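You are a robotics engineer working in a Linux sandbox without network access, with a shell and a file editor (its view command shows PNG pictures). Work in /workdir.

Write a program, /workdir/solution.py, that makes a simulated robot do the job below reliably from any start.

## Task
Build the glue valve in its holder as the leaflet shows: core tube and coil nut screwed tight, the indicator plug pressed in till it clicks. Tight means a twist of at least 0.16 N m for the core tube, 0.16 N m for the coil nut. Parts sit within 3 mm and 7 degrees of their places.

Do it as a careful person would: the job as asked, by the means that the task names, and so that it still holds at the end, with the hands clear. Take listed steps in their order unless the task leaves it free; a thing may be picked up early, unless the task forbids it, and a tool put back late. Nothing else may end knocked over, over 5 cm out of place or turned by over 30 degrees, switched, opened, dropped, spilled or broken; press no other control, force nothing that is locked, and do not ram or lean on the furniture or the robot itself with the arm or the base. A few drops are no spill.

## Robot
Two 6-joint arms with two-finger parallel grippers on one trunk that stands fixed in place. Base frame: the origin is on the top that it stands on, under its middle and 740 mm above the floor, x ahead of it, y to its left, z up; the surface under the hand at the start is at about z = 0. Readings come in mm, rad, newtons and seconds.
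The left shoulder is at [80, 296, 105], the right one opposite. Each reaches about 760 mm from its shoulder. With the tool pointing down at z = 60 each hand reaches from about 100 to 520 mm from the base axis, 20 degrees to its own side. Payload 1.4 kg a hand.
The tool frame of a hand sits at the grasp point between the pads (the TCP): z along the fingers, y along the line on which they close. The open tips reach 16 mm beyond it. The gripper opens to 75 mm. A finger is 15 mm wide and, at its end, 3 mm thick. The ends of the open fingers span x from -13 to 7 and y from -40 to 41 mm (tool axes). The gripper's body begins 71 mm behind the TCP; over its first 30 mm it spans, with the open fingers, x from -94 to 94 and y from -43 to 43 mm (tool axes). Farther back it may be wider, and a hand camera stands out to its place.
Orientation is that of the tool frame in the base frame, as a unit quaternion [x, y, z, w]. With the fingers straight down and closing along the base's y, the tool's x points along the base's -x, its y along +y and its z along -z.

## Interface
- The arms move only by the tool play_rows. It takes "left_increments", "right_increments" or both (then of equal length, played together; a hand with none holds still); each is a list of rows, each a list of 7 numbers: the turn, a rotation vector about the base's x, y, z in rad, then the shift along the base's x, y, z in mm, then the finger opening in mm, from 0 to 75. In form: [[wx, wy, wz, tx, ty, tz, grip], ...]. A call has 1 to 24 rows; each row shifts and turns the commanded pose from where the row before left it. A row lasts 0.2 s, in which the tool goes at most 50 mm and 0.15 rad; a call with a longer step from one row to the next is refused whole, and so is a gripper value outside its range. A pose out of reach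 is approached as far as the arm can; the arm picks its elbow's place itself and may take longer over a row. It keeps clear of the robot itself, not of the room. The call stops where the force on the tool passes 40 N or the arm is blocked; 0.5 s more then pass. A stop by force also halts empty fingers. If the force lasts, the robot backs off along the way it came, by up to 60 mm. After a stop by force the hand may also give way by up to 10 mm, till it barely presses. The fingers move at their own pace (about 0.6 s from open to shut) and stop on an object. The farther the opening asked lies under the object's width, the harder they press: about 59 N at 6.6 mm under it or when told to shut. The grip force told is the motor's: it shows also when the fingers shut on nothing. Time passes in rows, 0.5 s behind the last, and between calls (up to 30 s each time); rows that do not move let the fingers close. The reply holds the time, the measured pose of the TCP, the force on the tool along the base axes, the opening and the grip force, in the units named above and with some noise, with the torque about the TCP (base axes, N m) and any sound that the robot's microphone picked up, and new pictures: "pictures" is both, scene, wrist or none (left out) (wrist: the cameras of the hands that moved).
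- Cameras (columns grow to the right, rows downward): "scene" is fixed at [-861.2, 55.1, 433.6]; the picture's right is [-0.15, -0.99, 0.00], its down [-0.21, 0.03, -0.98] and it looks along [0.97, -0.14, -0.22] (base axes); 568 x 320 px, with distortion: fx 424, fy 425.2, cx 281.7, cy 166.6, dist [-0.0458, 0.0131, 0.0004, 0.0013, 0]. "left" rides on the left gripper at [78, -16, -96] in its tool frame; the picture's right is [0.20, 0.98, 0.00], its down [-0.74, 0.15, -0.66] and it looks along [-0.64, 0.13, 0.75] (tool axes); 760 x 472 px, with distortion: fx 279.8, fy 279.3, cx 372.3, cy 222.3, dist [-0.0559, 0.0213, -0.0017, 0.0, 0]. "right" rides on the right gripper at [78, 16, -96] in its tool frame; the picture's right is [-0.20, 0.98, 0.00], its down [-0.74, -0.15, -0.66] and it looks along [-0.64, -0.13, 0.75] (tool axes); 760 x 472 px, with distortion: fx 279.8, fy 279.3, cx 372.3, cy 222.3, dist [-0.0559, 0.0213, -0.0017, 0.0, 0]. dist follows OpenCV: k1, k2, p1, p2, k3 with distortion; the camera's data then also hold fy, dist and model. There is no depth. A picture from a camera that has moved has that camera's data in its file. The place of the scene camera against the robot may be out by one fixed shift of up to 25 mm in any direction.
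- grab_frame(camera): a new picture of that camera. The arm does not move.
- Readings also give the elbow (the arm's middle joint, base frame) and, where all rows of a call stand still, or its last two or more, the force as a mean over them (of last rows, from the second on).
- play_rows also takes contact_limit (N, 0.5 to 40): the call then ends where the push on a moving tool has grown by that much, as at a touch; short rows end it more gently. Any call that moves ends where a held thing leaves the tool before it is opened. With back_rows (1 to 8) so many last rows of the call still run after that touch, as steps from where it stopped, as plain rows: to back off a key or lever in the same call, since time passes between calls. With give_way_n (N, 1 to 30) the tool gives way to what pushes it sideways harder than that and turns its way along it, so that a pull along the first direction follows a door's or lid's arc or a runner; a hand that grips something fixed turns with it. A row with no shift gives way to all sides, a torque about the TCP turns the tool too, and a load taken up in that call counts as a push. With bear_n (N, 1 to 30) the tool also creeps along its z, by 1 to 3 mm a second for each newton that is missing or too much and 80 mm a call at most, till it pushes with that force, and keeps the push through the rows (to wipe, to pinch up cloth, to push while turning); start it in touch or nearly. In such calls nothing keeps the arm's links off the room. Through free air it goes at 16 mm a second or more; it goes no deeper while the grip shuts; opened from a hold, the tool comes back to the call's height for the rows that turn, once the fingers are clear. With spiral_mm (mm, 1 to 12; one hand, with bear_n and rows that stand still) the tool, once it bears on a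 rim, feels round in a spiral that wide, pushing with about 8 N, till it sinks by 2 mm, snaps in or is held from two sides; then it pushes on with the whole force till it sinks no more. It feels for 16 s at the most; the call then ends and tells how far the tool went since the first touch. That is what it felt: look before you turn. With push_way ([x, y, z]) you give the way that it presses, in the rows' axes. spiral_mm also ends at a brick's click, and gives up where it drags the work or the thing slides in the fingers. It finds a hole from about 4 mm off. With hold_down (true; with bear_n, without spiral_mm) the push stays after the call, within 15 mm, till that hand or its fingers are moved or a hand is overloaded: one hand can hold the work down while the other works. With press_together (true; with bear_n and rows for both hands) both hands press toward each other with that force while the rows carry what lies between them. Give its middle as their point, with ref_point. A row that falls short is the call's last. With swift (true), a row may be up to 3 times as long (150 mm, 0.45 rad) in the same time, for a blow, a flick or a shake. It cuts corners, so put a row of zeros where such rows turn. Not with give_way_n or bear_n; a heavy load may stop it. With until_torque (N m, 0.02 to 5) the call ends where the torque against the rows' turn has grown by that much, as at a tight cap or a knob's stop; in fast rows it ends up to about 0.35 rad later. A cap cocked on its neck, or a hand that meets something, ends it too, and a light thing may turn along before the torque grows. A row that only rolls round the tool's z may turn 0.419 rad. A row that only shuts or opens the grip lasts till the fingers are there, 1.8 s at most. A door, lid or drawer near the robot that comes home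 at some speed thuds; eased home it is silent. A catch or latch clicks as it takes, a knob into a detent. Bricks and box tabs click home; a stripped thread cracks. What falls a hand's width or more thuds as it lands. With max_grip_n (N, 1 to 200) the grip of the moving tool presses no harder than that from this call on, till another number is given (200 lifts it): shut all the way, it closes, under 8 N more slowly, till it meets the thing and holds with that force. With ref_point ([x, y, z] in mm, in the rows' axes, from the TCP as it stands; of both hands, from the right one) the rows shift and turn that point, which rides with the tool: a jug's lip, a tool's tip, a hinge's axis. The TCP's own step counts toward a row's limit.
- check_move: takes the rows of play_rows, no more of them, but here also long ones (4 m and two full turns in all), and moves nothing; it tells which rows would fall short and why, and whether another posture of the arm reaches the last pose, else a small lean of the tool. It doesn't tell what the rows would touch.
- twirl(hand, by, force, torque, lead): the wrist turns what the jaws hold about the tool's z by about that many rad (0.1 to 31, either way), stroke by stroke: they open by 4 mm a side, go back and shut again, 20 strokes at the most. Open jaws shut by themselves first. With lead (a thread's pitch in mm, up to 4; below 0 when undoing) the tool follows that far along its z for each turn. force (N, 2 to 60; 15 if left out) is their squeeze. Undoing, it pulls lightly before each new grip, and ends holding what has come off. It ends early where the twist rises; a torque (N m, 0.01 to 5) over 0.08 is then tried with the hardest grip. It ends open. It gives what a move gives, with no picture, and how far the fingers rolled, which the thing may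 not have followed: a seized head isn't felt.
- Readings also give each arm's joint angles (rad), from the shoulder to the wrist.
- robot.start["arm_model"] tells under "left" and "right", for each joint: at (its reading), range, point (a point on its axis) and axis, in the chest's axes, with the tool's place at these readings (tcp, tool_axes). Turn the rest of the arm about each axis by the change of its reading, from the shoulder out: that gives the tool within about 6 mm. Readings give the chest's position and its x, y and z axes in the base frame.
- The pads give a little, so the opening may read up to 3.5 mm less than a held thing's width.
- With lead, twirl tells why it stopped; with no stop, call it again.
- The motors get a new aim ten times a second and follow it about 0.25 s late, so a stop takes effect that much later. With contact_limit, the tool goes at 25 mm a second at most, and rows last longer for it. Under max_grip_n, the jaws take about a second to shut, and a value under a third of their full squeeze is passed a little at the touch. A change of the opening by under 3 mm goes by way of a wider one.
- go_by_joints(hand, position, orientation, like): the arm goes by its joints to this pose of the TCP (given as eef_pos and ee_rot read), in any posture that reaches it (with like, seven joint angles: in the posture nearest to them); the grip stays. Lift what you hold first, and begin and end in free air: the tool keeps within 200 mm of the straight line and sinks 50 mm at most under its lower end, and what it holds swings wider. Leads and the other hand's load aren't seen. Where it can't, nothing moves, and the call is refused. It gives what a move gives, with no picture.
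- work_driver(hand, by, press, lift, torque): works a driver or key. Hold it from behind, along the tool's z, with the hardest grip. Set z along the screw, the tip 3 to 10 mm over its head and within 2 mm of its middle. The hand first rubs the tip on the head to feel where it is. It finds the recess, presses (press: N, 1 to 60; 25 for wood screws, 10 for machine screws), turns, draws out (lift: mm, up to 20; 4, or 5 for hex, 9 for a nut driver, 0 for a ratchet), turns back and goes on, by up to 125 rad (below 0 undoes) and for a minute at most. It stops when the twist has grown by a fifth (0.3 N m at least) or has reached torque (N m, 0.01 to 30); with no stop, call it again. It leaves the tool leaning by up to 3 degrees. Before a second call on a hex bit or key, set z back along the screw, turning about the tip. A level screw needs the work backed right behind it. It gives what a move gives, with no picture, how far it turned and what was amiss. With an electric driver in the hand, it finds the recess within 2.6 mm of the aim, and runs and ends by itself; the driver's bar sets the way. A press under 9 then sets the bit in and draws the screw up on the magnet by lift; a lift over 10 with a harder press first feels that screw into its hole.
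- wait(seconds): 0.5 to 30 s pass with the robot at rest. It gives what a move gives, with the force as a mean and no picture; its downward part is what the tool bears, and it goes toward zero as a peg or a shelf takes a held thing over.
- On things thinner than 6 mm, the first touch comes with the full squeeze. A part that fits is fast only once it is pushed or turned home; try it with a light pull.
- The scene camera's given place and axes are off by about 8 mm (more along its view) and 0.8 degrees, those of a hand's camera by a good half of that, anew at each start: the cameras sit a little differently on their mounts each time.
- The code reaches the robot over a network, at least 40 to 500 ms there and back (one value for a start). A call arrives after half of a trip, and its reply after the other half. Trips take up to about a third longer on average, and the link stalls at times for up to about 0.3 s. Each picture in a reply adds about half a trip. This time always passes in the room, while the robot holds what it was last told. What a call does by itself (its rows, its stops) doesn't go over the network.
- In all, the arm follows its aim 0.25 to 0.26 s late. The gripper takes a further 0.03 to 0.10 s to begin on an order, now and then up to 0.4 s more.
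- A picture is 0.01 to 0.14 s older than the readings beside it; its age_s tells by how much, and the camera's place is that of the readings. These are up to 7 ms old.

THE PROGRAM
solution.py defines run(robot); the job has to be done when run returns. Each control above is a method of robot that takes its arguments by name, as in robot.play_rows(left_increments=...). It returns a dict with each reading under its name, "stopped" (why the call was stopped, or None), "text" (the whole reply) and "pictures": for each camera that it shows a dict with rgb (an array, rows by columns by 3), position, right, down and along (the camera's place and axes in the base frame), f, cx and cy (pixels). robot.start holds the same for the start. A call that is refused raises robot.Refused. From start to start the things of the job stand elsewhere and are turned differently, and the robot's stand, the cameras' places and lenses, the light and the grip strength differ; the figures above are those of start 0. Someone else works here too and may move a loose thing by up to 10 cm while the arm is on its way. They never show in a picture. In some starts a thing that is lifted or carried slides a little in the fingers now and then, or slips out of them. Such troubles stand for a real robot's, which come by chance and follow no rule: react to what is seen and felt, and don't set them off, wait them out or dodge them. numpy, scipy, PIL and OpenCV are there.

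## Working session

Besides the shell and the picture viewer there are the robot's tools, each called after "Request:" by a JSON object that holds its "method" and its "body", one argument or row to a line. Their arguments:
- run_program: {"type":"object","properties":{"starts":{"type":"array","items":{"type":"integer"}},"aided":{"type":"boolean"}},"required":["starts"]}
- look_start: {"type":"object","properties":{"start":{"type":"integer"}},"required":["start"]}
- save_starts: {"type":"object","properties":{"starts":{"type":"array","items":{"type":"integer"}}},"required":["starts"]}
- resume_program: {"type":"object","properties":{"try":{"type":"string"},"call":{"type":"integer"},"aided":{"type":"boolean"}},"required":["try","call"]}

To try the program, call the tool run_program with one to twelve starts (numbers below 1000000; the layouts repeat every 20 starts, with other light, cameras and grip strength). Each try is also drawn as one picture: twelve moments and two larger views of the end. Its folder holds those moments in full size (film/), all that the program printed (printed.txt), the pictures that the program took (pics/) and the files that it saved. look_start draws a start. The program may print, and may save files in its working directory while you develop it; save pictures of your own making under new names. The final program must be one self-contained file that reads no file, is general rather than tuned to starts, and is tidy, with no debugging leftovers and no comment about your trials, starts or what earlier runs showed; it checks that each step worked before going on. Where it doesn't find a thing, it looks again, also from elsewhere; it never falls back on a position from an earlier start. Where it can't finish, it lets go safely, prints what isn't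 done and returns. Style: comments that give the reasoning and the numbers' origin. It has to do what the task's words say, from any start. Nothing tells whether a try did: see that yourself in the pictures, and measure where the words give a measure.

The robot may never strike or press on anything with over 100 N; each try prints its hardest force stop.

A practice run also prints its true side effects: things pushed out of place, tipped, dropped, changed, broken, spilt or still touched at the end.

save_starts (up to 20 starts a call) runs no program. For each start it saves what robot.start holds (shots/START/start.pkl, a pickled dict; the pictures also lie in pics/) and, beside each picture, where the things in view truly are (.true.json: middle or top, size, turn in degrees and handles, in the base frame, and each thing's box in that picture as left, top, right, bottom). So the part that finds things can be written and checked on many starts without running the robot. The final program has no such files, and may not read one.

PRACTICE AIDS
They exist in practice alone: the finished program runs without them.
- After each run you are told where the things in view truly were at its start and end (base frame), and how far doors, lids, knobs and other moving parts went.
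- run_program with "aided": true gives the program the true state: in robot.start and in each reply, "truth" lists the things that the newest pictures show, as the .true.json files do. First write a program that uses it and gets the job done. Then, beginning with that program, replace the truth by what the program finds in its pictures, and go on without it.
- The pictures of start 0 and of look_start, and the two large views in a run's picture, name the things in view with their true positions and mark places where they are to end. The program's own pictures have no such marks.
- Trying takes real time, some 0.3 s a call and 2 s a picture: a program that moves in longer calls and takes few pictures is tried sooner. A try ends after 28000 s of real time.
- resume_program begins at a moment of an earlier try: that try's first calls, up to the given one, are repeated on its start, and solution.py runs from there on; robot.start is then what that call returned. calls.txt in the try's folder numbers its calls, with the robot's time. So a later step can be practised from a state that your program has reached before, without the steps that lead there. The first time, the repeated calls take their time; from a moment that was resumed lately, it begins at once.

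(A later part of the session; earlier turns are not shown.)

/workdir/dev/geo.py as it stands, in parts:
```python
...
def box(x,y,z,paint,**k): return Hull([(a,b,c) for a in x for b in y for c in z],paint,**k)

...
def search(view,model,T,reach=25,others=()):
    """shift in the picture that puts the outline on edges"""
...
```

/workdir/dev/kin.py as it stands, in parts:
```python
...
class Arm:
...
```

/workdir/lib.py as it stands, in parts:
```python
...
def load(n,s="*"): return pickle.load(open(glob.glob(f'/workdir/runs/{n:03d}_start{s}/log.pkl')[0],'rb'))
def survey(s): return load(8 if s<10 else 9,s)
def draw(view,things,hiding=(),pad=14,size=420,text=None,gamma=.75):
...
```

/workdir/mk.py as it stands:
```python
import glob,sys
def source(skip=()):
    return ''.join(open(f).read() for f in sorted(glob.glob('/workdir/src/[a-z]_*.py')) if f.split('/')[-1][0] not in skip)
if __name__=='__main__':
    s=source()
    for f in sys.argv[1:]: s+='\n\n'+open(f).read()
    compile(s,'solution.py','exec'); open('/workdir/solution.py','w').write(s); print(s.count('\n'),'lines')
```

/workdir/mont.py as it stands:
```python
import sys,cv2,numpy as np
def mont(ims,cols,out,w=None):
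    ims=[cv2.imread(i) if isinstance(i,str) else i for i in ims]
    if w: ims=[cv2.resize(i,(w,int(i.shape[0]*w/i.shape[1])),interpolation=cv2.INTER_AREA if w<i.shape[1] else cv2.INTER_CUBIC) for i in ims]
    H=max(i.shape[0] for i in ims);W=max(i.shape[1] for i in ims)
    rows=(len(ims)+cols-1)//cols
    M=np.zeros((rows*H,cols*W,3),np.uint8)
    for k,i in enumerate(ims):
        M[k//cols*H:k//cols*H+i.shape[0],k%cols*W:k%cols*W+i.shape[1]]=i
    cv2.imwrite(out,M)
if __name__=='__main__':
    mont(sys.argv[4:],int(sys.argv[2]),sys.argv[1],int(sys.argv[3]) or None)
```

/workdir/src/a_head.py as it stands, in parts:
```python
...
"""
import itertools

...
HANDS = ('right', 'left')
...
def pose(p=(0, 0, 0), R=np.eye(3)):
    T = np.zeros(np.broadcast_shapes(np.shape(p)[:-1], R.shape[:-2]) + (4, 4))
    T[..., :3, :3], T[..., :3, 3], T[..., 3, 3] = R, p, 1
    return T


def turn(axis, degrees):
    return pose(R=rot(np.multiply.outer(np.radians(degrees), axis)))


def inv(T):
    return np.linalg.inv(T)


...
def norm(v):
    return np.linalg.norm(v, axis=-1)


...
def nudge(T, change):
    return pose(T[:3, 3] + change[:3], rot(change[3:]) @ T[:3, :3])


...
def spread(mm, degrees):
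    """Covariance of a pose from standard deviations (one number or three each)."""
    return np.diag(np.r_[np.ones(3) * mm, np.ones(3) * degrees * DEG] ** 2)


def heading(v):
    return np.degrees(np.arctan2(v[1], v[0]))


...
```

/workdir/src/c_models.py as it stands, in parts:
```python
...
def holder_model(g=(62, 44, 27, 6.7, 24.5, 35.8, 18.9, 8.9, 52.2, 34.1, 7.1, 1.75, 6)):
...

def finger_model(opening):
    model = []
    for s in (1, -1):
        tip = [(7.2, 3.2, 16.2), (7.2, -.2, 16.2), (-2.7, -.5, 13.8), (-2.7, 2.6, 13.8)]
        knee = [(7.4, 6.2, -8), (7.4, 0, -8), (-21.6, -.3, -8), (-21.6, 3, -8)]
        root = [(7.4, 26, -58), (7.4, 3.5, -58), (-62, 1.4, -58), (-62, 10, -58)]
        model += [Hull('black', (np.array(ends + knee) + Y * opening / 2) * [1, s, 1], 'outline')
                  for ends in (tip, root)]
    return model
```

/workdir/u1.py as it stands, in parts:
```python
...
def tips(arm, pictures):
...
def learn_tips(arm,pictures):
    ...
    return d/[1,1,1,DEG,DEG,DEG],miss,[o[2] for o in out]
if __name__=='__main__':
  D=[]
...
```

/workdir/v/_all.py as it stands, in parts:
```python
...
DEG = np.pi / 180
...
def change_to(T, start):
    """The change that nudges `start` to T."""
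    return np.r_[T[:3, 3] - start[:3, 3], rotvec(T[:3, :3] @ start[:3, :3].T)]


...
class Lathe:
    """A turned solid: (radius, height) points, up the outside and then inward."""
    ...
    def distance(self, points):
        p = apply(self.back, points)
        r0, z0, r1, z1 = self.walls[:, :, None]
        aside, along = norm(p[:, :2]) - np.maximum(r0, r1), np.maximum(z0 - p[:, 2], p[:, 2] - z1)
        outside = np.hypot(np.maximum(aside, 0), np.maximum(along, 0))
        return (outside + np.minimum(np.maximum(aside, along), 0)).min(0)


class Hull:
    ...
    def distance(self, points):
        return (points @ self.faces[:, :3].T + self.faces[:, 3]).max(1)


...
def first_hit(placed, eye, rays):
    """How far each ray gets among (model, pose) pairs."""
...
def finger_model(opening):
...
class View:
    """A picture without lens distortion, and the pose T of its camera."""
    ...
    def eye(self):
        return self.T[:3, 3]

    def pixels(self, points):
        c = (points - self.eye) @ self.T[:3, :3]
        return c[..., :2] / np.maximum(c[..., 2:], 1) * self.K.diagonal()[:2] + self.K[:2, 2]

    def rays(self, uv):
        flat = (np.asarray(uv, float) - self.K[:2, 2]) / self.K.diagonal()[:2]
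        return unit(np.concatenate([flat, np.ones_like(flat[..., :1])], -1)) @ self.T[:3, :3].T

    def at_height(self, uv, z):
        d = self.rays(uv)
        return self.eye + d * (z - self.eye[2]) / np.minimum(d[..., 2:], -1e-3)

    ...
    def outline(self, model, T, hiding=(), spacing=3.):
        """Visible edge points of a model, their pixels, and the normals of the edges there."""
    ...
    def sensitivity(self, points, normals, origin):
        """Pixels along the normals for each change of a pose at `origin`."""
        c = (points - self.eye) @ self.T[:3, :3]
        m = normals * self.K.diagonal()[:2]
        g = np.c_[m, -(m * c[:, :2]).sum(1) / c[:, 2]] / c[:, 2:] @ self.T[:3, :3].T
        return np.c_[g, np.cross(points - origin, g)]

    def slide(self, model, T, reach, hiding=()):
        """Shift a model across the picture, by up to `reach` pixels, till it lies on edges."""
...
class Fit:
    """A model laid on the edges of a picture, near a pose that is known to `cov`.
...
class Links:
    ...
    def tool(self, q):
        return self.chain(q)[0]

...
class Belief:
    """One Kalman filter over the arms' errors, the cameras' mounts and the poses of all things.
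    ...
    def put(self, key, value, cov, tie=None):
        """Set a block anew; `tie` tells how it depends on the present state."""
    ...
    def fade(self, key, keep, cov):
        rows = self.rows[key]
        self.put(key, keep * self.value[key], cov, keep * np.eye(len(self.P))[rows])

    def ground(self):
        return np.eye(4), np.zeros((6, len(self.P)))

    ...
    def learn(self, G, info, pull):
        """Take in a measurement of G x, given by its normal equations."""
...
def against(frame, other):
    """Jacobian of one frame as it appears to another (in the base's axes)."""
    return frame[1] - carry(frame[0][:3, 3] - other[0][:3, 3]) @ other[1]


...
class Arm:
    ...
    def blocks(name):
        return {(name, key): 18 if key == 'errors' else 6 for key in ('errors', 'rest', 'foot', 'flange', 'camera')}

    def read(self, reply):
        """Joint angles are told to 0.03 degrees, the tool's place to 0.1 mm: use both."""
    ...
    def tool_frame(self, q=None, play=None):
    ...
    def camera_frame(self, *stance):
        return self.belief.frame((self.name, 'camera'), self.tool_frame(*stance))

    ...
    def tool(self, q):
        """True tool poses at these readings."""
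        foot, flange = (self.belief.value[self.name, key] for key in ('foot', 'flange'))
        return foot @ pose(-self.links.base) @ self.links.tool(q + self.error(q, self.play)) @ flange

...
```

```bash
cd /workdir && cat > u2.py <<'EOF'
from u1 import *
ims=[]
for s,h in ((4,'right'),(14,'left')):
    L=survey(s); st=L[0]['rep']; B=Belief({**Arm.blocks('left'),**Arm.blocks('right')})
    a=Arm(h,st,B); P=[e['rep']['pictures'][h] for e in L[1:] if e['tag']=='survey' and e['h']==h]; learn_tips(a,P); v,_=tips(a,P)
    M=finger_model(75)+[box('black',(-62,10),(-50,50),(-78,-58)),box('black',(-70,0),(-42,42),(-110,-78))]
    im=np.ascontiguousarray(v.rgb[:,:,::-1]); im=(255*(im/255.)**.6).astype(np.uint8); im=cv2.resize(im,None,fx=2,fy=2,interpolation=cv2.INTER_CUBIC)
    for p in v.outline(M,np.eye(4))[1]: cv2.circle(im,tuple(((p+.5)*2).astype(int)),1,(0,255,0),-1)
    ims.append(cv2.rotate(im,cv2.ROTATE_180)[:750])
mont(ims,1,'v/a.png')
EOF
python3 u2.py
```

```text
(no output)
```

View /workdir/v/a.png

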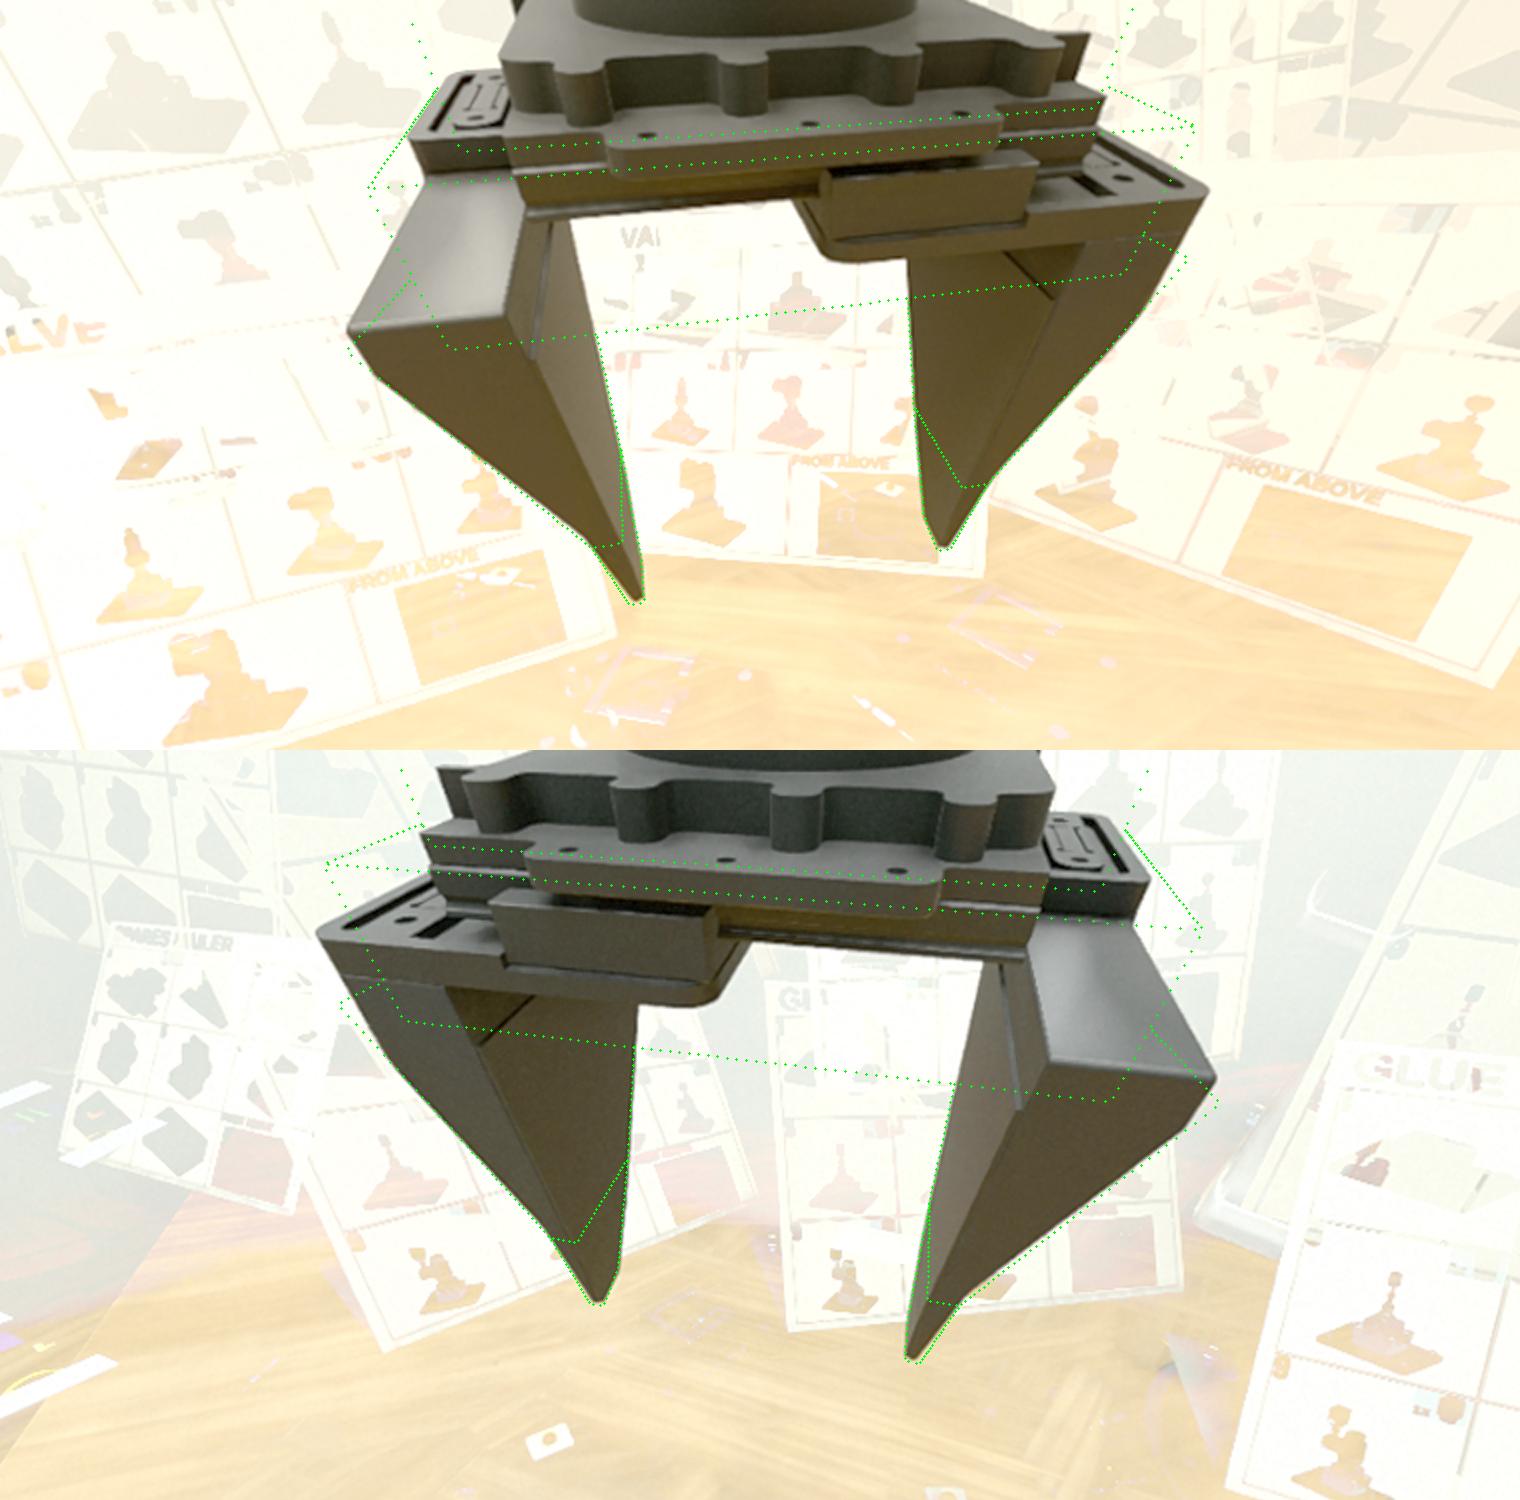

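```bash
cd /workdir && python3 - <<'EOF'
s=open('src/c_models.py').read()
s=s.replace('''def finger_model(opening):
    model = []
''','''@functools.lru_cache(100)
def hand_model(opening):
    """The fingers, their rail and the motor, in the tool frame."""
    model = [box('black', (-72, -10), (-64, 64), (-84, -60), None),
             box('black', (-78, -8), (-43, 43), (-130, -84), None)]
''')
s+='''

MODELS = {'holder': holder_model()}
'''
open('src/c_models.py','w').write(s)
s=open('src/a_head.py').read()
s=s.replace('import itertools','import functools\nimport itertools')
open('src/a_head.py','w').write(s)
EOF
cat > src/g_world.py <<'EOF'


# ---------------------------------------------------------------- the bench as it is seen

class Shot(View):
    """A hand camera's picture, with the stance of the arm that took it."""

    def __init__(self, picture, arm):
        self.arm, self.stance = arm, (arm.q, arm.play)
        self.hand = hand_model(round(arm.opening))
        super().__init__(picture, np.eye(4))
        self.refresh()

    def refresh(self):
        self.frame = self.arm.camera_frame(*self.stance)
        self.T = self.frame[0]
        self.own_hand = self.hand, self.arm.tool_frame(*self.stance)[0]

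    @functools.cached_property
    def free(self):
        """Mask of the pixels that the own hand does not hide."""
        uv = np.mgrid[1:self.size[1]:3, 1:self.size[0]:3][::-1].transpose(1, 2, 0)
        clear = np.isinf(first_hit([self.own_hand], self.eye, self.rays(uv).reshape(-1, 3)))
        clear = cv2.erode(clear.reshape(uv.shape[:2]).astype(np.uint8), np.ones((3, 3)))
        return cv2.resize(clear, None, fx=3, fy=3, interpolation=cv2.INTER_NEAREST)[:self.size[1], :self.size[0]] > 0

    @functools.cached_property
    def floor(self):
        """Where each pixel's ray meets the bench."""
        return self.at_height(np.mgrid[:self.size[1], :self.size[0]][::-1].transpose(1, 2, 0), 0)

    @functools.cached_property
    def tint(self):
        """log(red / green), log(blue / green) and log(green), each less the bench's own.

        Taken against the wood, they hardly change with the light or the camera's colour cast.
        """
        r, g, b = np.log(cv2.GaussianBlur(self.rgb.astype(np.float32), (0, 0), .7) + 6).transpose(2, 0, 1)
        tint = np.dstack([r - g, b - g, g])
        wood = self.free & (norm(self.floor - self.eye) < 650)
        wood &= tint[..., 0] - tint[..., 1] > np.percentile((tint[..., 0] - tint[..., 1])[wood], 80) - .25
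        return tint - np.median(tint[wood], axis=0)


class World:
    """The arms and the things, as far as they have been seen."""

    def __init__(self, start):
        self.belief = Belief({**Arm.blocks('right'), **Arm.blocks('left'), **dict.fromkeys(MODELS, 6)})
        self.arms = {name: Arm(name, start, self.belief) for name in HANDS}
        self.carrier = {}               # for each known thing: the arm that holds it, or None

    def frame(self, name):
        arm = self.carrier[name]
        return self.belief.frame(name, arm.tool_frame() if arm else self.belief.ground())

    def at(self, name):
        return self.frame(name)[0]

    def placed(self, but=()):
        return [(MODELS[name], self.at(name)) for name in self.carrier if name not in but]

    def set_down(self, name, T, cov):
        self.carrier[name] = None
        self.belief.put(name, T, cov)

    def fit(self, shot, name, extra=0., slide=False):
        """Look for a known thing where it should be; `extra` widens the search."""
        shot.refresh()
        frame = self.frame(name)
        hiding = [shot.own_hand, *self.placed(but=[name])]
        T, cov = frame[0], self.belief.cov(against(frame, shot.frame)) + self.blur(shot, frame[0]) + extra
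        reach = 3 * np.sqrt(cov.diagonal()[:3].max()) * shot.K[0, 0] / norm(T[:3, 3] - shot.eye)
        start = shot.slide(MODELS[name], T, min(reach, 40), hiding)[0] if reach > 3 else None
        return Fit(shot, MODELS[name], T, cov, hiding, start)

    @staticmethod
    def blur(shot, T):
        """What no number of edge points removes: a fifth of a pixel, and 0.4 % of the distance."""
        sight = T[:3, 3] - shot.eye
        cov = spread(.2 * norm(sight) / shot.K[0, 0], .3)
        cov[:3, :3] += .004 ** 2 * np.outer(sight, sight)
        return cov

    def absorb(self, shot, name, fit):
        frame = self.frame(name)
        damp = inv(np.eye(6) + fit.info @ self.blur(shot, frame[0]))
        self.belief.learn(against(frame, shot.frame), damp @ fit.info, damp @ fit.pull)
        shot.refresh()

    def learn_camera(self, arm, pictures):
        """Place the camera on its hand by the two fingertips.

        The brightest value of each pixel over several pictures leaves the dark fingers on a
        clean ground. The end of a finger, as it shows, is 6.5 mm ahead of the TCP, 1.6 mm
        outside its pad and 16 mm along the tool.
        """
        key = arm.name, 'camera'
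        given = self.belief.value[key]
        view = View({**pictures[0], 'rgb': np.max([p['rgb'] for p in pictures], axis=0)}, given)
        tips = np.array([[6.5, s * (arm.opening / 2 + 1.6), 16] for s in (1, -1)])
        seen = [finger_end(view.lab[..., 0], *uv) for uv in view.pixels(tips).astype(int)]
        tips, seen, normals = np.repeat(tips, 2, 0), np.repeat(seen, 2, 0), np.tile(np.eye(2), (2, 1))
        G = np.eye(len(self.belief.P))[self.belief.rows[key]]
        change = np.zeros(6)
        for _ in range(4):
            view.T = nudge(given, change)
            A = -view.sensitivity(tips, normals, view.eye) / .3         # good to 0.3 pixels
            pull = A.T @ (((seen - view.pixels(tips)) * normals).sum(1) / .3 + A @ change)
            change = np.linalg.solve(A.T @ A + inv(self.belief.cov(G)), pull)
        self.belief.learn(G, A.T @ A, pull)


def finger_end(lightness, u, v, zoom=6):
    """The highest pixel of the dark wedge that comes into the patch round (u, v) from below."""
    patch = cv2.resize(lightness[v - 45:v + 60, u - 50:u + 50], None, fx=zoom, fy=zoom, interpolation=cv2.INTER_CUBIC)
    level = (np.percentile(patch[-10 * zoom:], 3) + np.median(patch)) / 2
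    for _ in range(2):
        labels = cv2.connectedComponents((patch < level).astype(np.uint8))[1]
        rows, columns = np.nonzero(labels == np.bincount(labels[-5 * zoom:].ravel(), minlength=2)[1:].argmax() + 1)
        y = rows.min()
        x = columns[rows < y + 2.5 * zoom].mean()
        near = patch[max(y - 5 * zoom, 0):y + 10 * zoom, max(int(x) - 8 * zoom, 0):int(x) + 8 * zoom]
        level = np.percentile(near, [3, 70]).mean()
    return np.array([u - 50, v - 45]) + (np.array([x, y]) + .5) / zoom - .5
EOF
cat > src/h_find.py <<'EOF'


# ---------------------------------------------------------------- finding things

def blobs(mask, least):
    """Pixel lists of the connected regions of a mask."""
    n, labels, stats, _ = cv2.connectedComponentsWithStats(mask.astype(np.uint8))
    return [np.argwhere(labels == k)[:, ::-1] for k in range(1, n) if stats[k, cv2.CC_STAT_AREA] >= least]


def holder_guesses(world, shot):
    """Fits of the holder to the maroon patches of a picture, as (score, pose)."""
    shot.refresh()
    red, blue, light = shot.tint.transpose(2, 0, 1)
    maroon = shot.free & (red > .12) & (blue > .1) & (red + blue > .42) & (light < -.35) & (norm(shot.floor - shot.eye) < 750)
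    model, found = MODELS['holder'], []
    for uv in blobs(cv2.morphologyEx(maroon.astype(np.uint8), cv2.MORPH_CLOSE, np.ones((7, 7))), 150):
        (x, y), size, angle = cv2.minAreaRect(shot.at_height(uv, 7)[:, :2].astype(np.float32))
        if not (90 < max(size) < 170 and 55 < min(size) < 120):        # the plate is 124 x 88
            continue
        for yaw in angle + np.arange(0, 360, 90):
            T = pose((x, y, 0)) @ turn(Z, yaw)
            start = shot.slide(model, T, 12, [shot.own_hand])[0]
            fit = Fit(shot, model, T, spread(25, (4, 4, 8)), [shot.own_hand], start, (7, 5, 4, 3, 2, 1.5, 1.5))
            found.append((fit.quality * min(1, fit.count / 200) ** .5, fit))
    return sorted(found, key=lambda f: -f[0])
EOF
cat > u3.py <<'EOF'
from lib import *
def replay(s,L=None):
    L=L or survey(s); W=World(L[0]['rep']); shots=[]
    for h in HANDS: W.learn_camera(W.arms[h],[e['rep']['pictures'][h] for e in L[1:] if e['tag']=='survey' and e['h']==h])
    for e in L[1:]:
        for a in W.arms.values(): a.read(e['rep'])
        if e['tag']=='survey': shots.append(Shot(e['rep']['pictures'][e['h']],W.arms[e['h']]))
    return W,shots
if __name__=='__main__':
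  for s in range(20):
    t=time.time(); W,shots=replay(s); o=[]
    for k,sh in enumerate(shots):
        g=holder_guesses(W,sh)
        if g and g[0][0]>.25: T=g[0][1].T; o.append(f"{k}:{g[0][0]:.2f}/{g[1][0]:.2f}({T[0,3]:.0f},{T[1,3]:.0f},{heading(T[:,0]):.0f})")
    print(s,*o,round(time.time()-t))
EOF
python3 u3.py
```

```text
Traceback (most recent call last):
  File "/workdir/u3.py", line 13, in <module>
    g=holder_guesses(W,sh)
  File "/workdir/v/_all.py", line 724, in holder_guesses
    red, blue, light = shot.tint.transpose(2, 0, 1)
                       ^^^^^^^^^
  File "/workdir/v/_all.py", line 625, in tint
    wood = self.free & (norm(self.floor - self.eye) < 650)
           ~~~~~~~~~~^~~~~~~~~~~~~~~~~~~~~~~~~~~~~~~~~~~~~
ValueError: operands could not be broadcast together with shapes (471,759) (472,760) 
```

```bash
cd /workdir && sed -i 's/np.mgrid\[1:self.size\[1\]:3, 1:self.size\[0\]:3\]/np.mgrid[1:self.size[1] + 2:3, 1:self.size[0] + 2:3]/' src/g_world.py && wc -l src/* && python3 u3.py
```

```text
   96 src/a_head.py
  110 src/b_solids.py
   37 src/c_models.py
  125 src/d_view.py
   76 src/e_links.py
  141 src/f_belief.py
  125 src/g_world.py
   26 src/h_find.py
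  736 total
0 0:0.42/0.38(627,-87,-56) 1:0.40/0.37(608,-103,28) 3:0.70/0.62(385,-167,-45) 4:0.43/0.40(604,-106,-152) 5:0.38/0.37(585,-88,-144) 9:0.28/0.27(380,-120,0) 3
1 1:0.35/0.35(587,-237,84) 4:0.41/0.39(592,-248,83) 5:0.34/0.32(563,-224,13) 9:0.36/0.36(569,-197,-128) 10:0.28/0.26(553,-257,-40) 2
2 1
3 1
4 1
5 1
6 3:0.62/0.56(385,-135,-46) 4:0.40/0.37(635,-62,30) 5:0.29/0.20(644,-29,67) 2
7 1
8 10:0.41/0.37(629,-33,-19) 2
9 0:0.38/0.34(335,-166,-87) 1:0.45/0.42(356,-177,-85) 2:0.70/0.65(385,-179,-85) 3:0.71/0.66(393,-190,-86) 4:0.37/0.36(353,-188,-84) 5:0.41/0.38(526,-326,99) 7:0.35/0.35(350,-114,-88) 8:0.57/0.52(381,-156,-90) 9:0.60/0.54(381,-154,-89) 10:0.42/0.37(368,-145,-89) 3
10 2:0.46/0.45(360,15,-86) 3:0.69/0.67(370,29,-91) 4:0.72/0.69(372,33,-91) 5:0.30/0.29(602,-48,107) 10:0.64/0.59(375,13,-93) 2
11 1
12 3:0.66/0.61(315,-57,-45) 4:0.40/0.39(579,6,-57) 5:0.36/0.33(577,0,-138) 7:0.68/0.60(293,-67,-46) 10:0.44/0.34(283,-59,-46) 2
13 1
14 1
15 3:0.34/0.33(620,-94,91) 4:0.56/0.54(378,39,-89) 5:0.33/0.31(603,-107,-165) 9:0.63/0.35(375,49,-90) 10:0.66/0.35(364,40,-90) 2
16 1:0.54/0.51(324,32,-91) 2:0.37/0.35(527,-106,-175) 3:0.37/0.33(505,-85,-85) 4:0.56/0.54(321,36,-91) 8:0.46/0.40(322,38,-95) 9:0.68/0.62(324,39,-92) 10:0.70/0.38(310,39,-92) 3
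17 1:0.34/0.33(517,-142,-82) 2:0.36/0.36(540,-160,-178) 3:0.34/0.30(522,-160,90) 4:0.35/0.35(529,-142,94) 5:0.26/0.26(547,-127,87) 9:0.40/0.30(514,-152,146) 10:0.54/0.50(314,-18,-92) 3
18 10:0.69/0.62(364,127,-90) 2
19 1:0.38/0.37(587,-98,-171) 3:0.67/0.66(374,24,-91) 4:0.69/0.67(372,27,-91) 10:0.36/0.36(346,54,-89) 2
```

```bash
cd /workdir && cat > u4.py <<'EOF'
from u3 import *
ims=[]
for s in (1,4,13,5):
    W,shots=replay(s); sh=shots[2]; t=sh.tint
    f=lambda x,k: cv2.applyColorMap(np.clip(128+x*k,0,255).astype(np.uint8),cv2.COLORMAP_TURBO)
    ims+=[cv2.rotate(np.ascontiguousarray(i[:300]),cv2.ROTATE_180) for i in (sh.rgb[...,::-1],f(t[...,0],250),f(t[...,1],160))]
mont(ims,3,'v/a.png',640)
EOF
python3 u4.py
```

```text
(no output)
```

View /workdir/v/a.png

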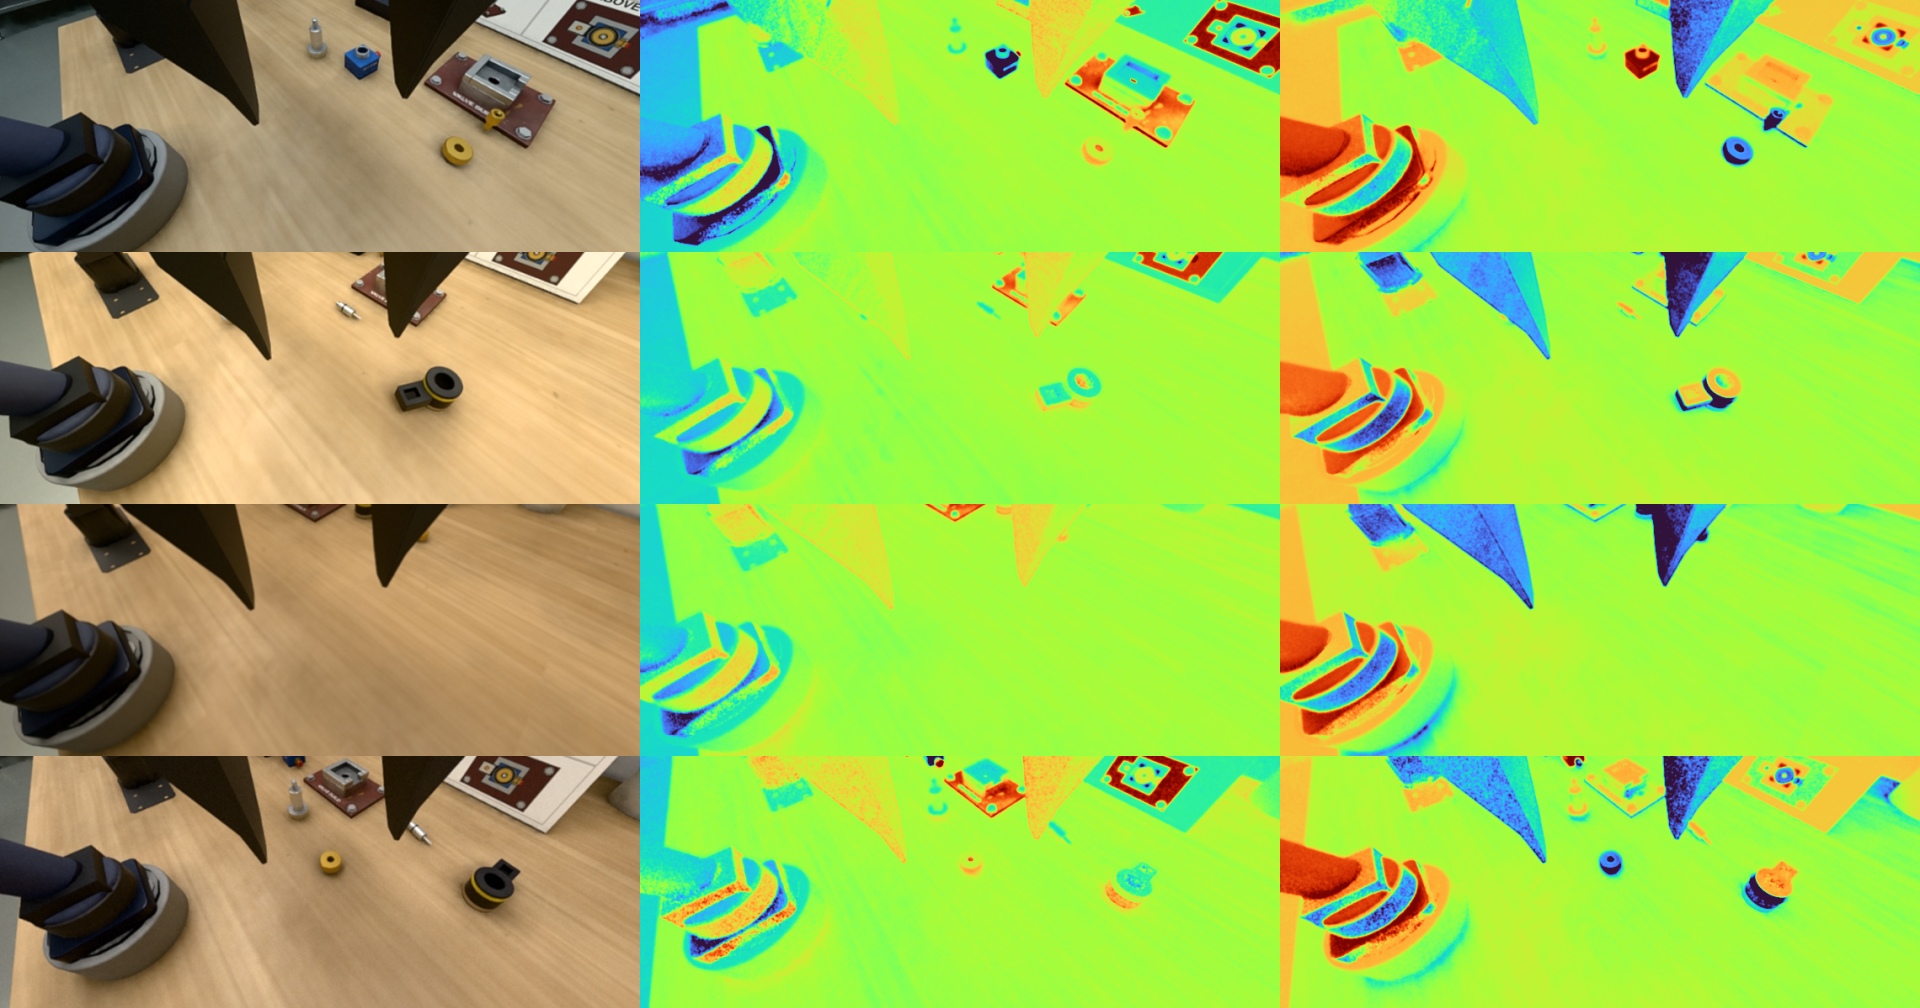

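```bash
cd /workdir && python3 - <<'EOF'
s=open('src/h_find.py').read()
s=s.replace("(red > .12) & (blue > .1) & (red + blue > .42) & (light < -.35)","(red > .08) & (blue > -.1) & (red + blue > .22) & (light < -.2)")
open('src/h_find.py','w').write(s)
EOF
cat > u5.py <<'EOF'
from u3 import *
def holder_cal(s,verbose=True):
    W,shots=replay(s); G=[(*g[0],sh) for sh in shots if (g:=holder_guesses(W,sh))]
    sc,fit,sh0=max(G,key=lambda g:g[0]); T=fit.T
    sight=T[:3,3]-sh0.eye; p=sh0.eye+sight*sh0.eye[2]/-sight[2]
    W.set_down('holder',pose(p)@turn(Z,heading(T[:,0])),spread((30,30,.05),(.05,.05,8)))
    o=[]; 
    order=[sh0]+sorted([x for x in shots if x is not sh0],key=lambda x:(x.arm is not sh0.arm,norm(x.eye-p)))
    for sh in order:
        W.belief.fade((sh.arm.name,'rest'),0,np.diag(REST_SD**2))
        f=W.fit(sh,'holder')
        if f.quality>.4 and f.count>50: W.absorb(sh,'holder',f); o.append(f'{shots.index(sh)}:{f.quality:.2f}/{f.surprise:.1f}')
        elif f.count>50: o.append(f'({shots.index(sh)}:{f.quality:.2f})')
    for h in HANDS: W.belief.fade((h,'rest'),0,np.diag(REST_SD**2))
    T=W.at('holder')
    if verbose: print(s,f'{sc:.2f} ({T[0,3]:.0f},{T[1,3]:.0f},{heading(T[:,0]):.0f}) r',[int(norm(T[:2,3]-a.links.base[:2])) for a in W.arms.values()],*o)
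    return W,shots
if __name__=='__main__':
    for s in range(20): holder_cal(s)
EOF
python3 u5.py
```

```text
0 0.75 (397,-130,-43) r [377, 546] 9:0.75/1.0 10:0.66/1.7 8:0.75/1.0 7:0.67/1.8 1:0.66/1.9 4:0.68/0.7 0:0.71/1.8 2:0.69/1.7 3:0.70/0.8
1 0.71 (379,-169,-90) r [345, 567] 3:0.71/1.0 1:0.65/1.3 0:0.65/1.3 4:0.67/0.5 5:0.70/0.8 2:0.71/0.7 9:0.57/1.4 10:0.61/1.6 8:0.57/1.5 7:0.56/2.1
2 0.59 (383,134,-90) r [541, 363] 9:0.59/1.6 7:0.56/2.7 6:0.58/2.2 10:0.57/1.5 11:0.61/1.3 8:0.53/1.5 3:0.54/1.5 2:0.54/0.9 4:0.55/1.8 1:0.52/1.7
3 0.62 (335,-19,-90) r [392, 421] 10:0.61/2.2 7:0.56/1.6 8:0.56/1.9 9:0.61/0.7 1:0.54/2.0 2:0.53/2.2 4:0.51/2.7 3:0.52/0.9 0:0.55/1.7
4 0.69 (373,-73,-91) r [386, 487] 10:0.69/1.7 9:0.66/1.4 7:0.65/1.4 8:0.64/1.4 1:0.68/1.3 4:0.67/1.2 2:0.64/1.4 0:0.66/1.4 3:0.62/0.9
5 0.68 (327,31,-90) r [424, 378] 9:0.68/1.8 7:0.68/1.2 8:0.65/1.6 10:0.68/1.0 6:0.72/1.6 2:0.60/1.6 1:0.58/1.1 3:0.61/1.4 4:0.64/1.1
6 0.65 (378,-135,-45) r [358, 538] 0:0.65/1.1 1:0.60/1.3 4:0.63/1.5 5:0.68/0.8 2:0.58/1.7 3:0.60/1.8 9:0.65/1.3 8:0.63/1.5 10:0.55/2.0 7:0.55/2.2
7 0.56 (368,36,-88) r [455, 406] 4:0.55/1.8 1:0.57/1.7 2:0.48/1.1 3:0.53/1.0 0:0.75/1.0 7:0.59/0.6 10:0.54/3.3 8:0.58/2.5 9:0.51/1.7 6:0.56/1.9
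8 0.63 (368,133,-90) r [531, 350] 4:0.62/1.6 3:0.61/2.1 1:0.63/2.3 2:0.62/1.0 7:0.50/1.4 6:0.58/2.0 10:0.55/1.4 11:0.60/0.6 8:0.52/0.8 9:0.57/1.1
9 0.71 (390,-162,-89) r [357, 568] 3:0.71/2.5 1:0.64/2.9 0:0.64/1.2 4:0.66/1.1 2:0.70/1.6 9:0.60/1.0 10:0.62/2.9 8:0.56/1.1 7:0.60/2.5
10 0.72 (365,35,-89) r [452, 403] 4:0.72/1.1 1:0.71/0.7 2:0.68/1.0 3:0.69/0.6 0:0.78/1.2 7:0.47/1.5 (10:0.36) 8:0.61/3.7 9:0.63/3.0 6:0.43/2.1
11 0.60 (375,-169,-90) r [341, 564] 3:0.59/0.8 1:0.54/1.2 0:0.53/1.2 4:0.59/0.6 5:0.49/0.7 2:0.57/0.6 9:0.53/0.9 10:0.58/2.0 8:0.52/1.1 7:0.55/1.7
12 0.78 (303,-62,-45) r [340, 435] 8:0.42/1.8 (9:0.35) (7:0.32) (10:0.33) 1:0.75/4.6 2:0.63/2.9 3:0.64/2.3 4:0.76/1.1 0:0.63/2.1
13 0.67 (376,134,-90) r [536, 357] 6:0.67/1.0 7:0.61/1.3 10:0.63/0.8 8:0.63/0.4 11:0.73/0.4 9:0.66/0.8 3:0.51/1.0 2:0.51/2.0 4:0.52/2.6 1:0.50/1.4
14 0.73 (367,-75,-91) r [380, 484] 4:0.72/1.6 1:0.72/1.6 2:0.77/1.0 3:0.71/1.0 0:0.72/0.4 5:0.76/0.4 10:0.69/1.9 7:0.65/0.9 9:0.67/1.7 8:0.64/2.0
15 0.65 (377,23,-91) r [452, 421] 10:0.61/1.6 7:0.70/1.5 8:0.70/2.2 9:0.62/0.8 6:0.70/0.8 1:0.46/1.2 3:0.52/2.8 4:0.55/1.6 2:0.51/1.6 0:0.73/1.7
16 0.70 (327,27,-90) r [422, 381] 10:0.70/1.5 7:0.67/1.6 8:0.67/1.4 9:0.68/0.7 6:0.70/1.1 2:0.54/1.7 3:0.55/1.1 1:0.54/2.3 4:0.56/1.6
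17 0.65 (330,-22,-90) r [388, 420] 4:0.65/1.3 1:0.68/0.9 2:0.64/0.9 3:0.63/0.7 0:0.69/0.8 8:0.53/1.3 7:0.50/1.6 9:0.51/0.9 10:0.54/1.4
18 0.69 (374,123,-92) r [526, 360] 6:0.69/1.3 7:0.64/0.7 10:0.68/0.7 8:0.66/0.7 11:0.76/0.3 9:0.69/0.5 3:0.61/2.1 2:0.61/2.0 1:0.63/2.6 4:0.65/1.4
19 0.68 (385,22,-92) r [456, 427] 4:0.68/1.0 1:0.67/0.6 2:0.64/0.8 3:0.67/0.5 0:0.76/1.2 7:0.72/1.8 10:0.64/1.5 8:0.64/2.7 9:0.61/0.9 6:0.68/0.9
```

```bash
cd /workdir && cat > u6.py <<'EOF'
from u3 import *
import lib
def run5(fs=1.,verbose=False):
    L=load(5); S=survey(1); W=World(L[0]['rep'])
    for h in HANDS: W.learn_camera(W.arms[h],[e['rep']['pictures'][h] for e in S[1:] if e['tag']=='survey' and e['h']==h])
    W.set_down('holder',pose((377,-169,0))@turn(Z,-90),spread((10,10,.05),(.05,.05,2))); out=[]; shots={}
    for i,e in enumerate(L[1:],1):
        for a in W.arms.values(): a.read(e['rep'])
        h=e['h']
        if h not in (e['rep'].get('pictures') or {}): continue
        p=dict(e['rep']['pictures'][h]); p['f']*=fs; p['fy']*=fs; sh=Shot(p,W.arms[h]); T0=W.at('holder')
        f=W.fit(sh,'holder'); 
        if f.quality>.4 and f.count>50:
            d=change_to(f.T,T0)/[1,1,1,DEG,DEG,DEG]; W.absorb(sh,'holder',f); out.append(np.r_[f.quality,f.surprise,d])
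            if verbose: print(i,h,e['tag'],out[-1],int(norm(sh.eye-T0[:3,3])))
        shots[i]=(e['tag'],sh,sh.T.copy())
    out=np.array(out); print(fs,len(out),out[:,0].mean().round(3),(out[5:,1]**2).mean().round(2),out[5:,2:].std(0),W.at('holder')[:3,3])
    return W,shots
if __name__=='__main__':
    for fs in (.98,.99,1.01,1.02): run5(fs)
    W,_=run5(1,True)
    for h in HANDS: print((W.belief.value[h,'errors']/DEG).reshape(3,6),*[change_to(W.belief.value[h,k],T)/[1,1,1,DEG,DEG,DEG] for k,T in(('foot',pose(W.arms[h].links.base)),('flange',np.eye(4)))])
EOF
python3 u6.py | awk 'NR<=4 || NR%3==0 || NR>70'
```

```text
0.98 68 0.626 2.56 [1.57 2.03 2.13 0.3  0.41 0.3 ] [ 379.28 -168.93   -0.  ]
0.99 68 0.635 1.89 [1.35 1.73 2.13 0.27 0.39 0.26] [ 379.31 -169.16   -0.  ]
1.01 67 0.635 2.08 [1.26 1.44 2.26 0.26 0.37 0.24] [ 379.26 -169.22   -0.  ]
1.02 67 0.627 3.05 [1.39 1.5  2.42 0.27 0.37 0.25] [ 379.2  -169.31   -0.  ]
2 right fingers [ 0.71  0.68  0.16  0.    0.08 -0.11  0.09  0.01] 246
5 right fingers [ 0.71  0.18  0.05  0.05 -0.06 -0.02  0.02  0.01] 247
8 right holder [ 0.57  1.61 -1.03  0.7   0.81  0.44  0.68  0.02] 206
11 right holder [ 0.71  1.07 -0.5  -0.22 -1.55  0.03  0.28  0.  ] 316
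14 right holder [ 0.66  1.37  1.42  1.59  0.98  0.36 -0.12  0.09] 305
17 right holder [ 0.7   0.84 -0.72  0.05  0.19 -0.01 -0.12  0.01] 218
20 right holder [ 0.69  1.7  -1.15 -0.78 -2.55 -0.06  0.4  -0.03] 311
23 right holder [ 0.65  0.54  0.32  0.41  0.52  0.08 -0.02  0.04] 307
26 right holder [ 0.72  1.21 -1.2  -0.73 -0.42 -0.07  0.25  0.12] 266
29 right holder [ 0.72  2.24  0.73  1.45 -1.6   0.35 -0.07  0.03] 191
32 right holder [ 0.64  0.58 -0.02 -0.12  0.63 -0.07 -0.06 -0.04] 272
38 right brass nozzle [0.61 1.21 0.63 0.36 0.87 0.19 0.04 0.08] 185
41 right coil nut [ 0.59  0.39 -0.45 -0.12 -0.06 -0.03  0.08  0.01] 237
44 right coil nut [ 0.65  0.66  0.26  0.23  0.57  0.05 -0.13 -0.01] 219
58 left holder [  0.6    1.69  -6.74   9.57 -14.68   1.36   2.75   1.68] 302
61 left holder [ 0.6   0.89  0.05 -0.68 -1.08  0.04  0.15 -0.02] 297
64 left holder [ 0.59  1.63 -1.59 -2.14  1.05 -0.35  0.24 -0.19] 311
67 left holder [ 0.67  1.02 -0.26  0.86 -0.44 -0.11  0.03  0.14] 269
70 left holder [ 0.62  1.05  0.94  0.34 -0.92 -0.04  0.01  0.22] 277
73 left valve body [ 0.61  1.02  0.55 -1.21  1.14 -0.27  0.   -0.02] 287
76 left core tube [ 0.52  1.61  2.16  0.22  0.18 -0.19  0.04  0.25] 378
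79 left core tube [ 0.62  0.68 -0.07 -0.66 -0.4  -0.14  0.07 -0.05] 363
84 left return spring [ 0.58  2.24 -1.27 -0.72 -2.46  0.06  0.39  0.03] 254
85 left return spring [ 0.65  1.76 -0.3   0.77 -2.02  0.13 -0.12 -0.03] 308
1 68 0.639 1.69 [1.24 1.51 2.16 0.26 0.38 0.24] [ 379.29 -169.31   -0.  ]
[[-0.41 -0.37 -0.54 -0.82 -1.08 -0.25]
 [ 0.    0.04  0.1   0.3   0.57  0.  ]
 [-0.12 -0.02 -0.02 -0.05 -0.07 -0.09]] [ 0.01 -0.26  0.12 -0.13 -0.13 -0.  ] [ 0.29  0.39 -0.8  -0.13 -0.08 -0.06]
[[-0.18 -0.7  -0.15 -1.25 -0.38  1.89]
 [ 0.    0.06  0.13  0.16  0.97  0.  ]
 [-0.08 -0.05  0.   -0.03 -0.09 -0.07]] [-0.01  0.26  0.2   0.15 -0.21 -0.  ] [-0.02 -0.35 -0.59  0.05 -0.05  0.13]
```

```bash
cd /workdir
cat > shapes.py <<'EOF'
from lib import *
def side(x,z): return pose((x,0,z))@turn(Y,90)
def body(g):
    a,h,rn,hn,rb,zi,r1,x1,r2,x2=g
    return [box('blue',(-a,a),(-a,a),(0,h)),Lathe('steel',[(rn,h),(rn,hn),(rb,hn),(rb,h)],mute=(3,)),Lathe('brass',[(r1,a),(r1,x1),(0,x1)],side(0,zi)),Lathe('red',[(0,x1),(r2,x1),(r2,x2),(0,x2)],side(0,zi))]
def nozzle(g):
    r0,z1,r1,z2,r2,z3,r3,z4=g
    return [Lathe('brass',[(0,0),(r0,0),(r1,z1),(r1,z2),(r2,z4),(r2,z3),(r3,z3),(0,z3-8)],mute=(2,3))]
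def needle(g):
    r0,z1,r1,zb0,zb1,z2,r2,z3,z4=g
    return [Lathe('steel',[(0,0),(r0,0),(r0,z1),(r1,z4),(r1,zb0),(r1,zb1),(r1,z2),(r2,z2),(r2,z3),(0,z3)])]
def tube(g):
    r0,z0,r1,z1,r2,z2=g
    return [Lathe('steel',[(0,0),(r0,0),(r0,z0),(r1,z0),(r1,z1),(r2,z1),(r2,z2),(0,z2)])]
def coil(g):
    r,h,rh,y0,y1,s0,s1,bx,by,b0,b1,k0,k1,ky=g
    return [Lathe('black',[(0,0),(r,0),(r,s0),(r,s1),(r,y0),(r,y1),(r,h),(rh,h),(rh,0)],mute=(8,)),box('black',(14,bx),(-by,by),(b0,b1)),box('black',(k0,k1),(-ky,ky),(b1-1,b1+.05))]
def nut(g):
    r,h,rh=g
    return [Lathe('brass',[(0,0),(r,0),(r,h),(rh,h),(rh,0)],mute=(4,))]
def plug(g):
    a,b,z0,z1,r,z2,ta,tb=g
    return [box('cream',(-a,a),(-b,b),(z0,z1)),Lathe('orange',[(r,z1),(r,z2),(0,z2)]),box('black',(-ta,ta),(-tb,tb),(0,z0))]
def spring(g):
    r,ri,h=g
    return [Lathe('steel',[(r,0),(r,h),(ri,h),(ri,0)],mute=(3,))]
def rack(g):
    a,b,h,x1,r1,x2,r2=g
    return [box('black',(-a,a),(-b,b),(0,h))]+[Lathe('black',[(r,h+.05),(0,h+.05)],pose((x,0,0))) for x,r in((x1,r1),(x2,r2))]
G={'valve body':(body,[18,27,10,36,7,18,5,26,5,32]),'brass nozzle':(nozzle,[1,8,4,17,6.5,34,4,18]),'armature needle':(needle,[1.5,13,6.5,30,33,40,3.2,48,14.2]),
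'core tube':(tube,[15,13,9,51,4,65]),'round coil':(coil,[18,36,10,26,32,2,6,45,11,3,24,24,40,6]),'coil nut':(nut,[13,16,4]),'indicator plug':(plug,[11,9,9,32,4,35,6,4]),'return spring':(spring,[6,4.2,18]),'valve parts block':(rack,[90,26,30,-22,7,-66,7])}
def truth_pose(t):
    n=t['name']; c=np.array(t['centre']); R=turn(Z,t['yaw'])
    off={'valve body':7,'round coil':13.5}.get(n,0)
    if t['tilt']>45: return pose(c)@R@turn(Y,90)@pose((0,0,-t['size'][2]/2))
    return pose(c)@R@pose((-off,0,-t['size'][2]/2))
EOF
cat > u7.py <<'EOF'
from u6 import *; from shapes import *
W,shots=run5(); pickle.dump({i:(t,sh.arm.name,load(5)[i]['rep']['pictures'][sh.arm.name] if 0 else None,T,sh.own_hand[1],sh.arm.opening) for i,(t,sh,T) in shots.items()},open('v/r5.pkl','wb'))
L=load(5)
print([(i,t[:12]) for i,(t,sh,T) in shots.items() if t not in('holder','fingers')])
ims=[]
for i,(t,sh,T) in shots.items():
    if t in G:
        tr={x['name']:x for x in L[i]['rep']['truth']}
        if t not in tr: continue
        sh.T=T; P=truth_pose(tr[t]); M=G[t][0](G[t][1]); d=norm(sh.eye-P[:3,3])
        ims.append((t,draw(sh,[(M,P)],size=300,text=f'{i} {t} {d:.0f}')))
mont([i for t,i in sorted(ims,key=lambda x:x[0])],6,'v/a.png')
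EOF
python3 u7.py
```

```text
1.0 68 0.639 1.69 [1.24 1.51 2.16 0.26 0.38 0.24] [ 379.29 -169.31   -0.  ]
[(33, 'round coil'), (34, 'round coil'), (35, 'round coil'), (36, 'round coil'), (37, 'brass nozzle'), (38, 'brass nozzle'), (39, 'brass nozzle'), (40, 'brass nozzle'), (41, 'coil nut'), (42, 'coil nut'), (43, 'coil nut'), (44, 'coil nut'), (45, 'indicator pl'), (46, 'indicator pl'), (47, 'indicator pl'), (48, 'return sprin'), (49, 'return sprin'), (50, 'return sprin'), (72, 'valve body'), (73, 'valve body'), (74, 'valve body'), (75, 'valve body'), (76, 'core tube'), (77, 'core tube'), (78, 'core tube'), (79, 'core tube'), (80, 'armature nee'), (81, 'armature nee'), (82, 'armature nee'), (83, 'armature nee'), (84, 'return sprin'), (85, 'return sprin'), (86, 'return sprin')]
```

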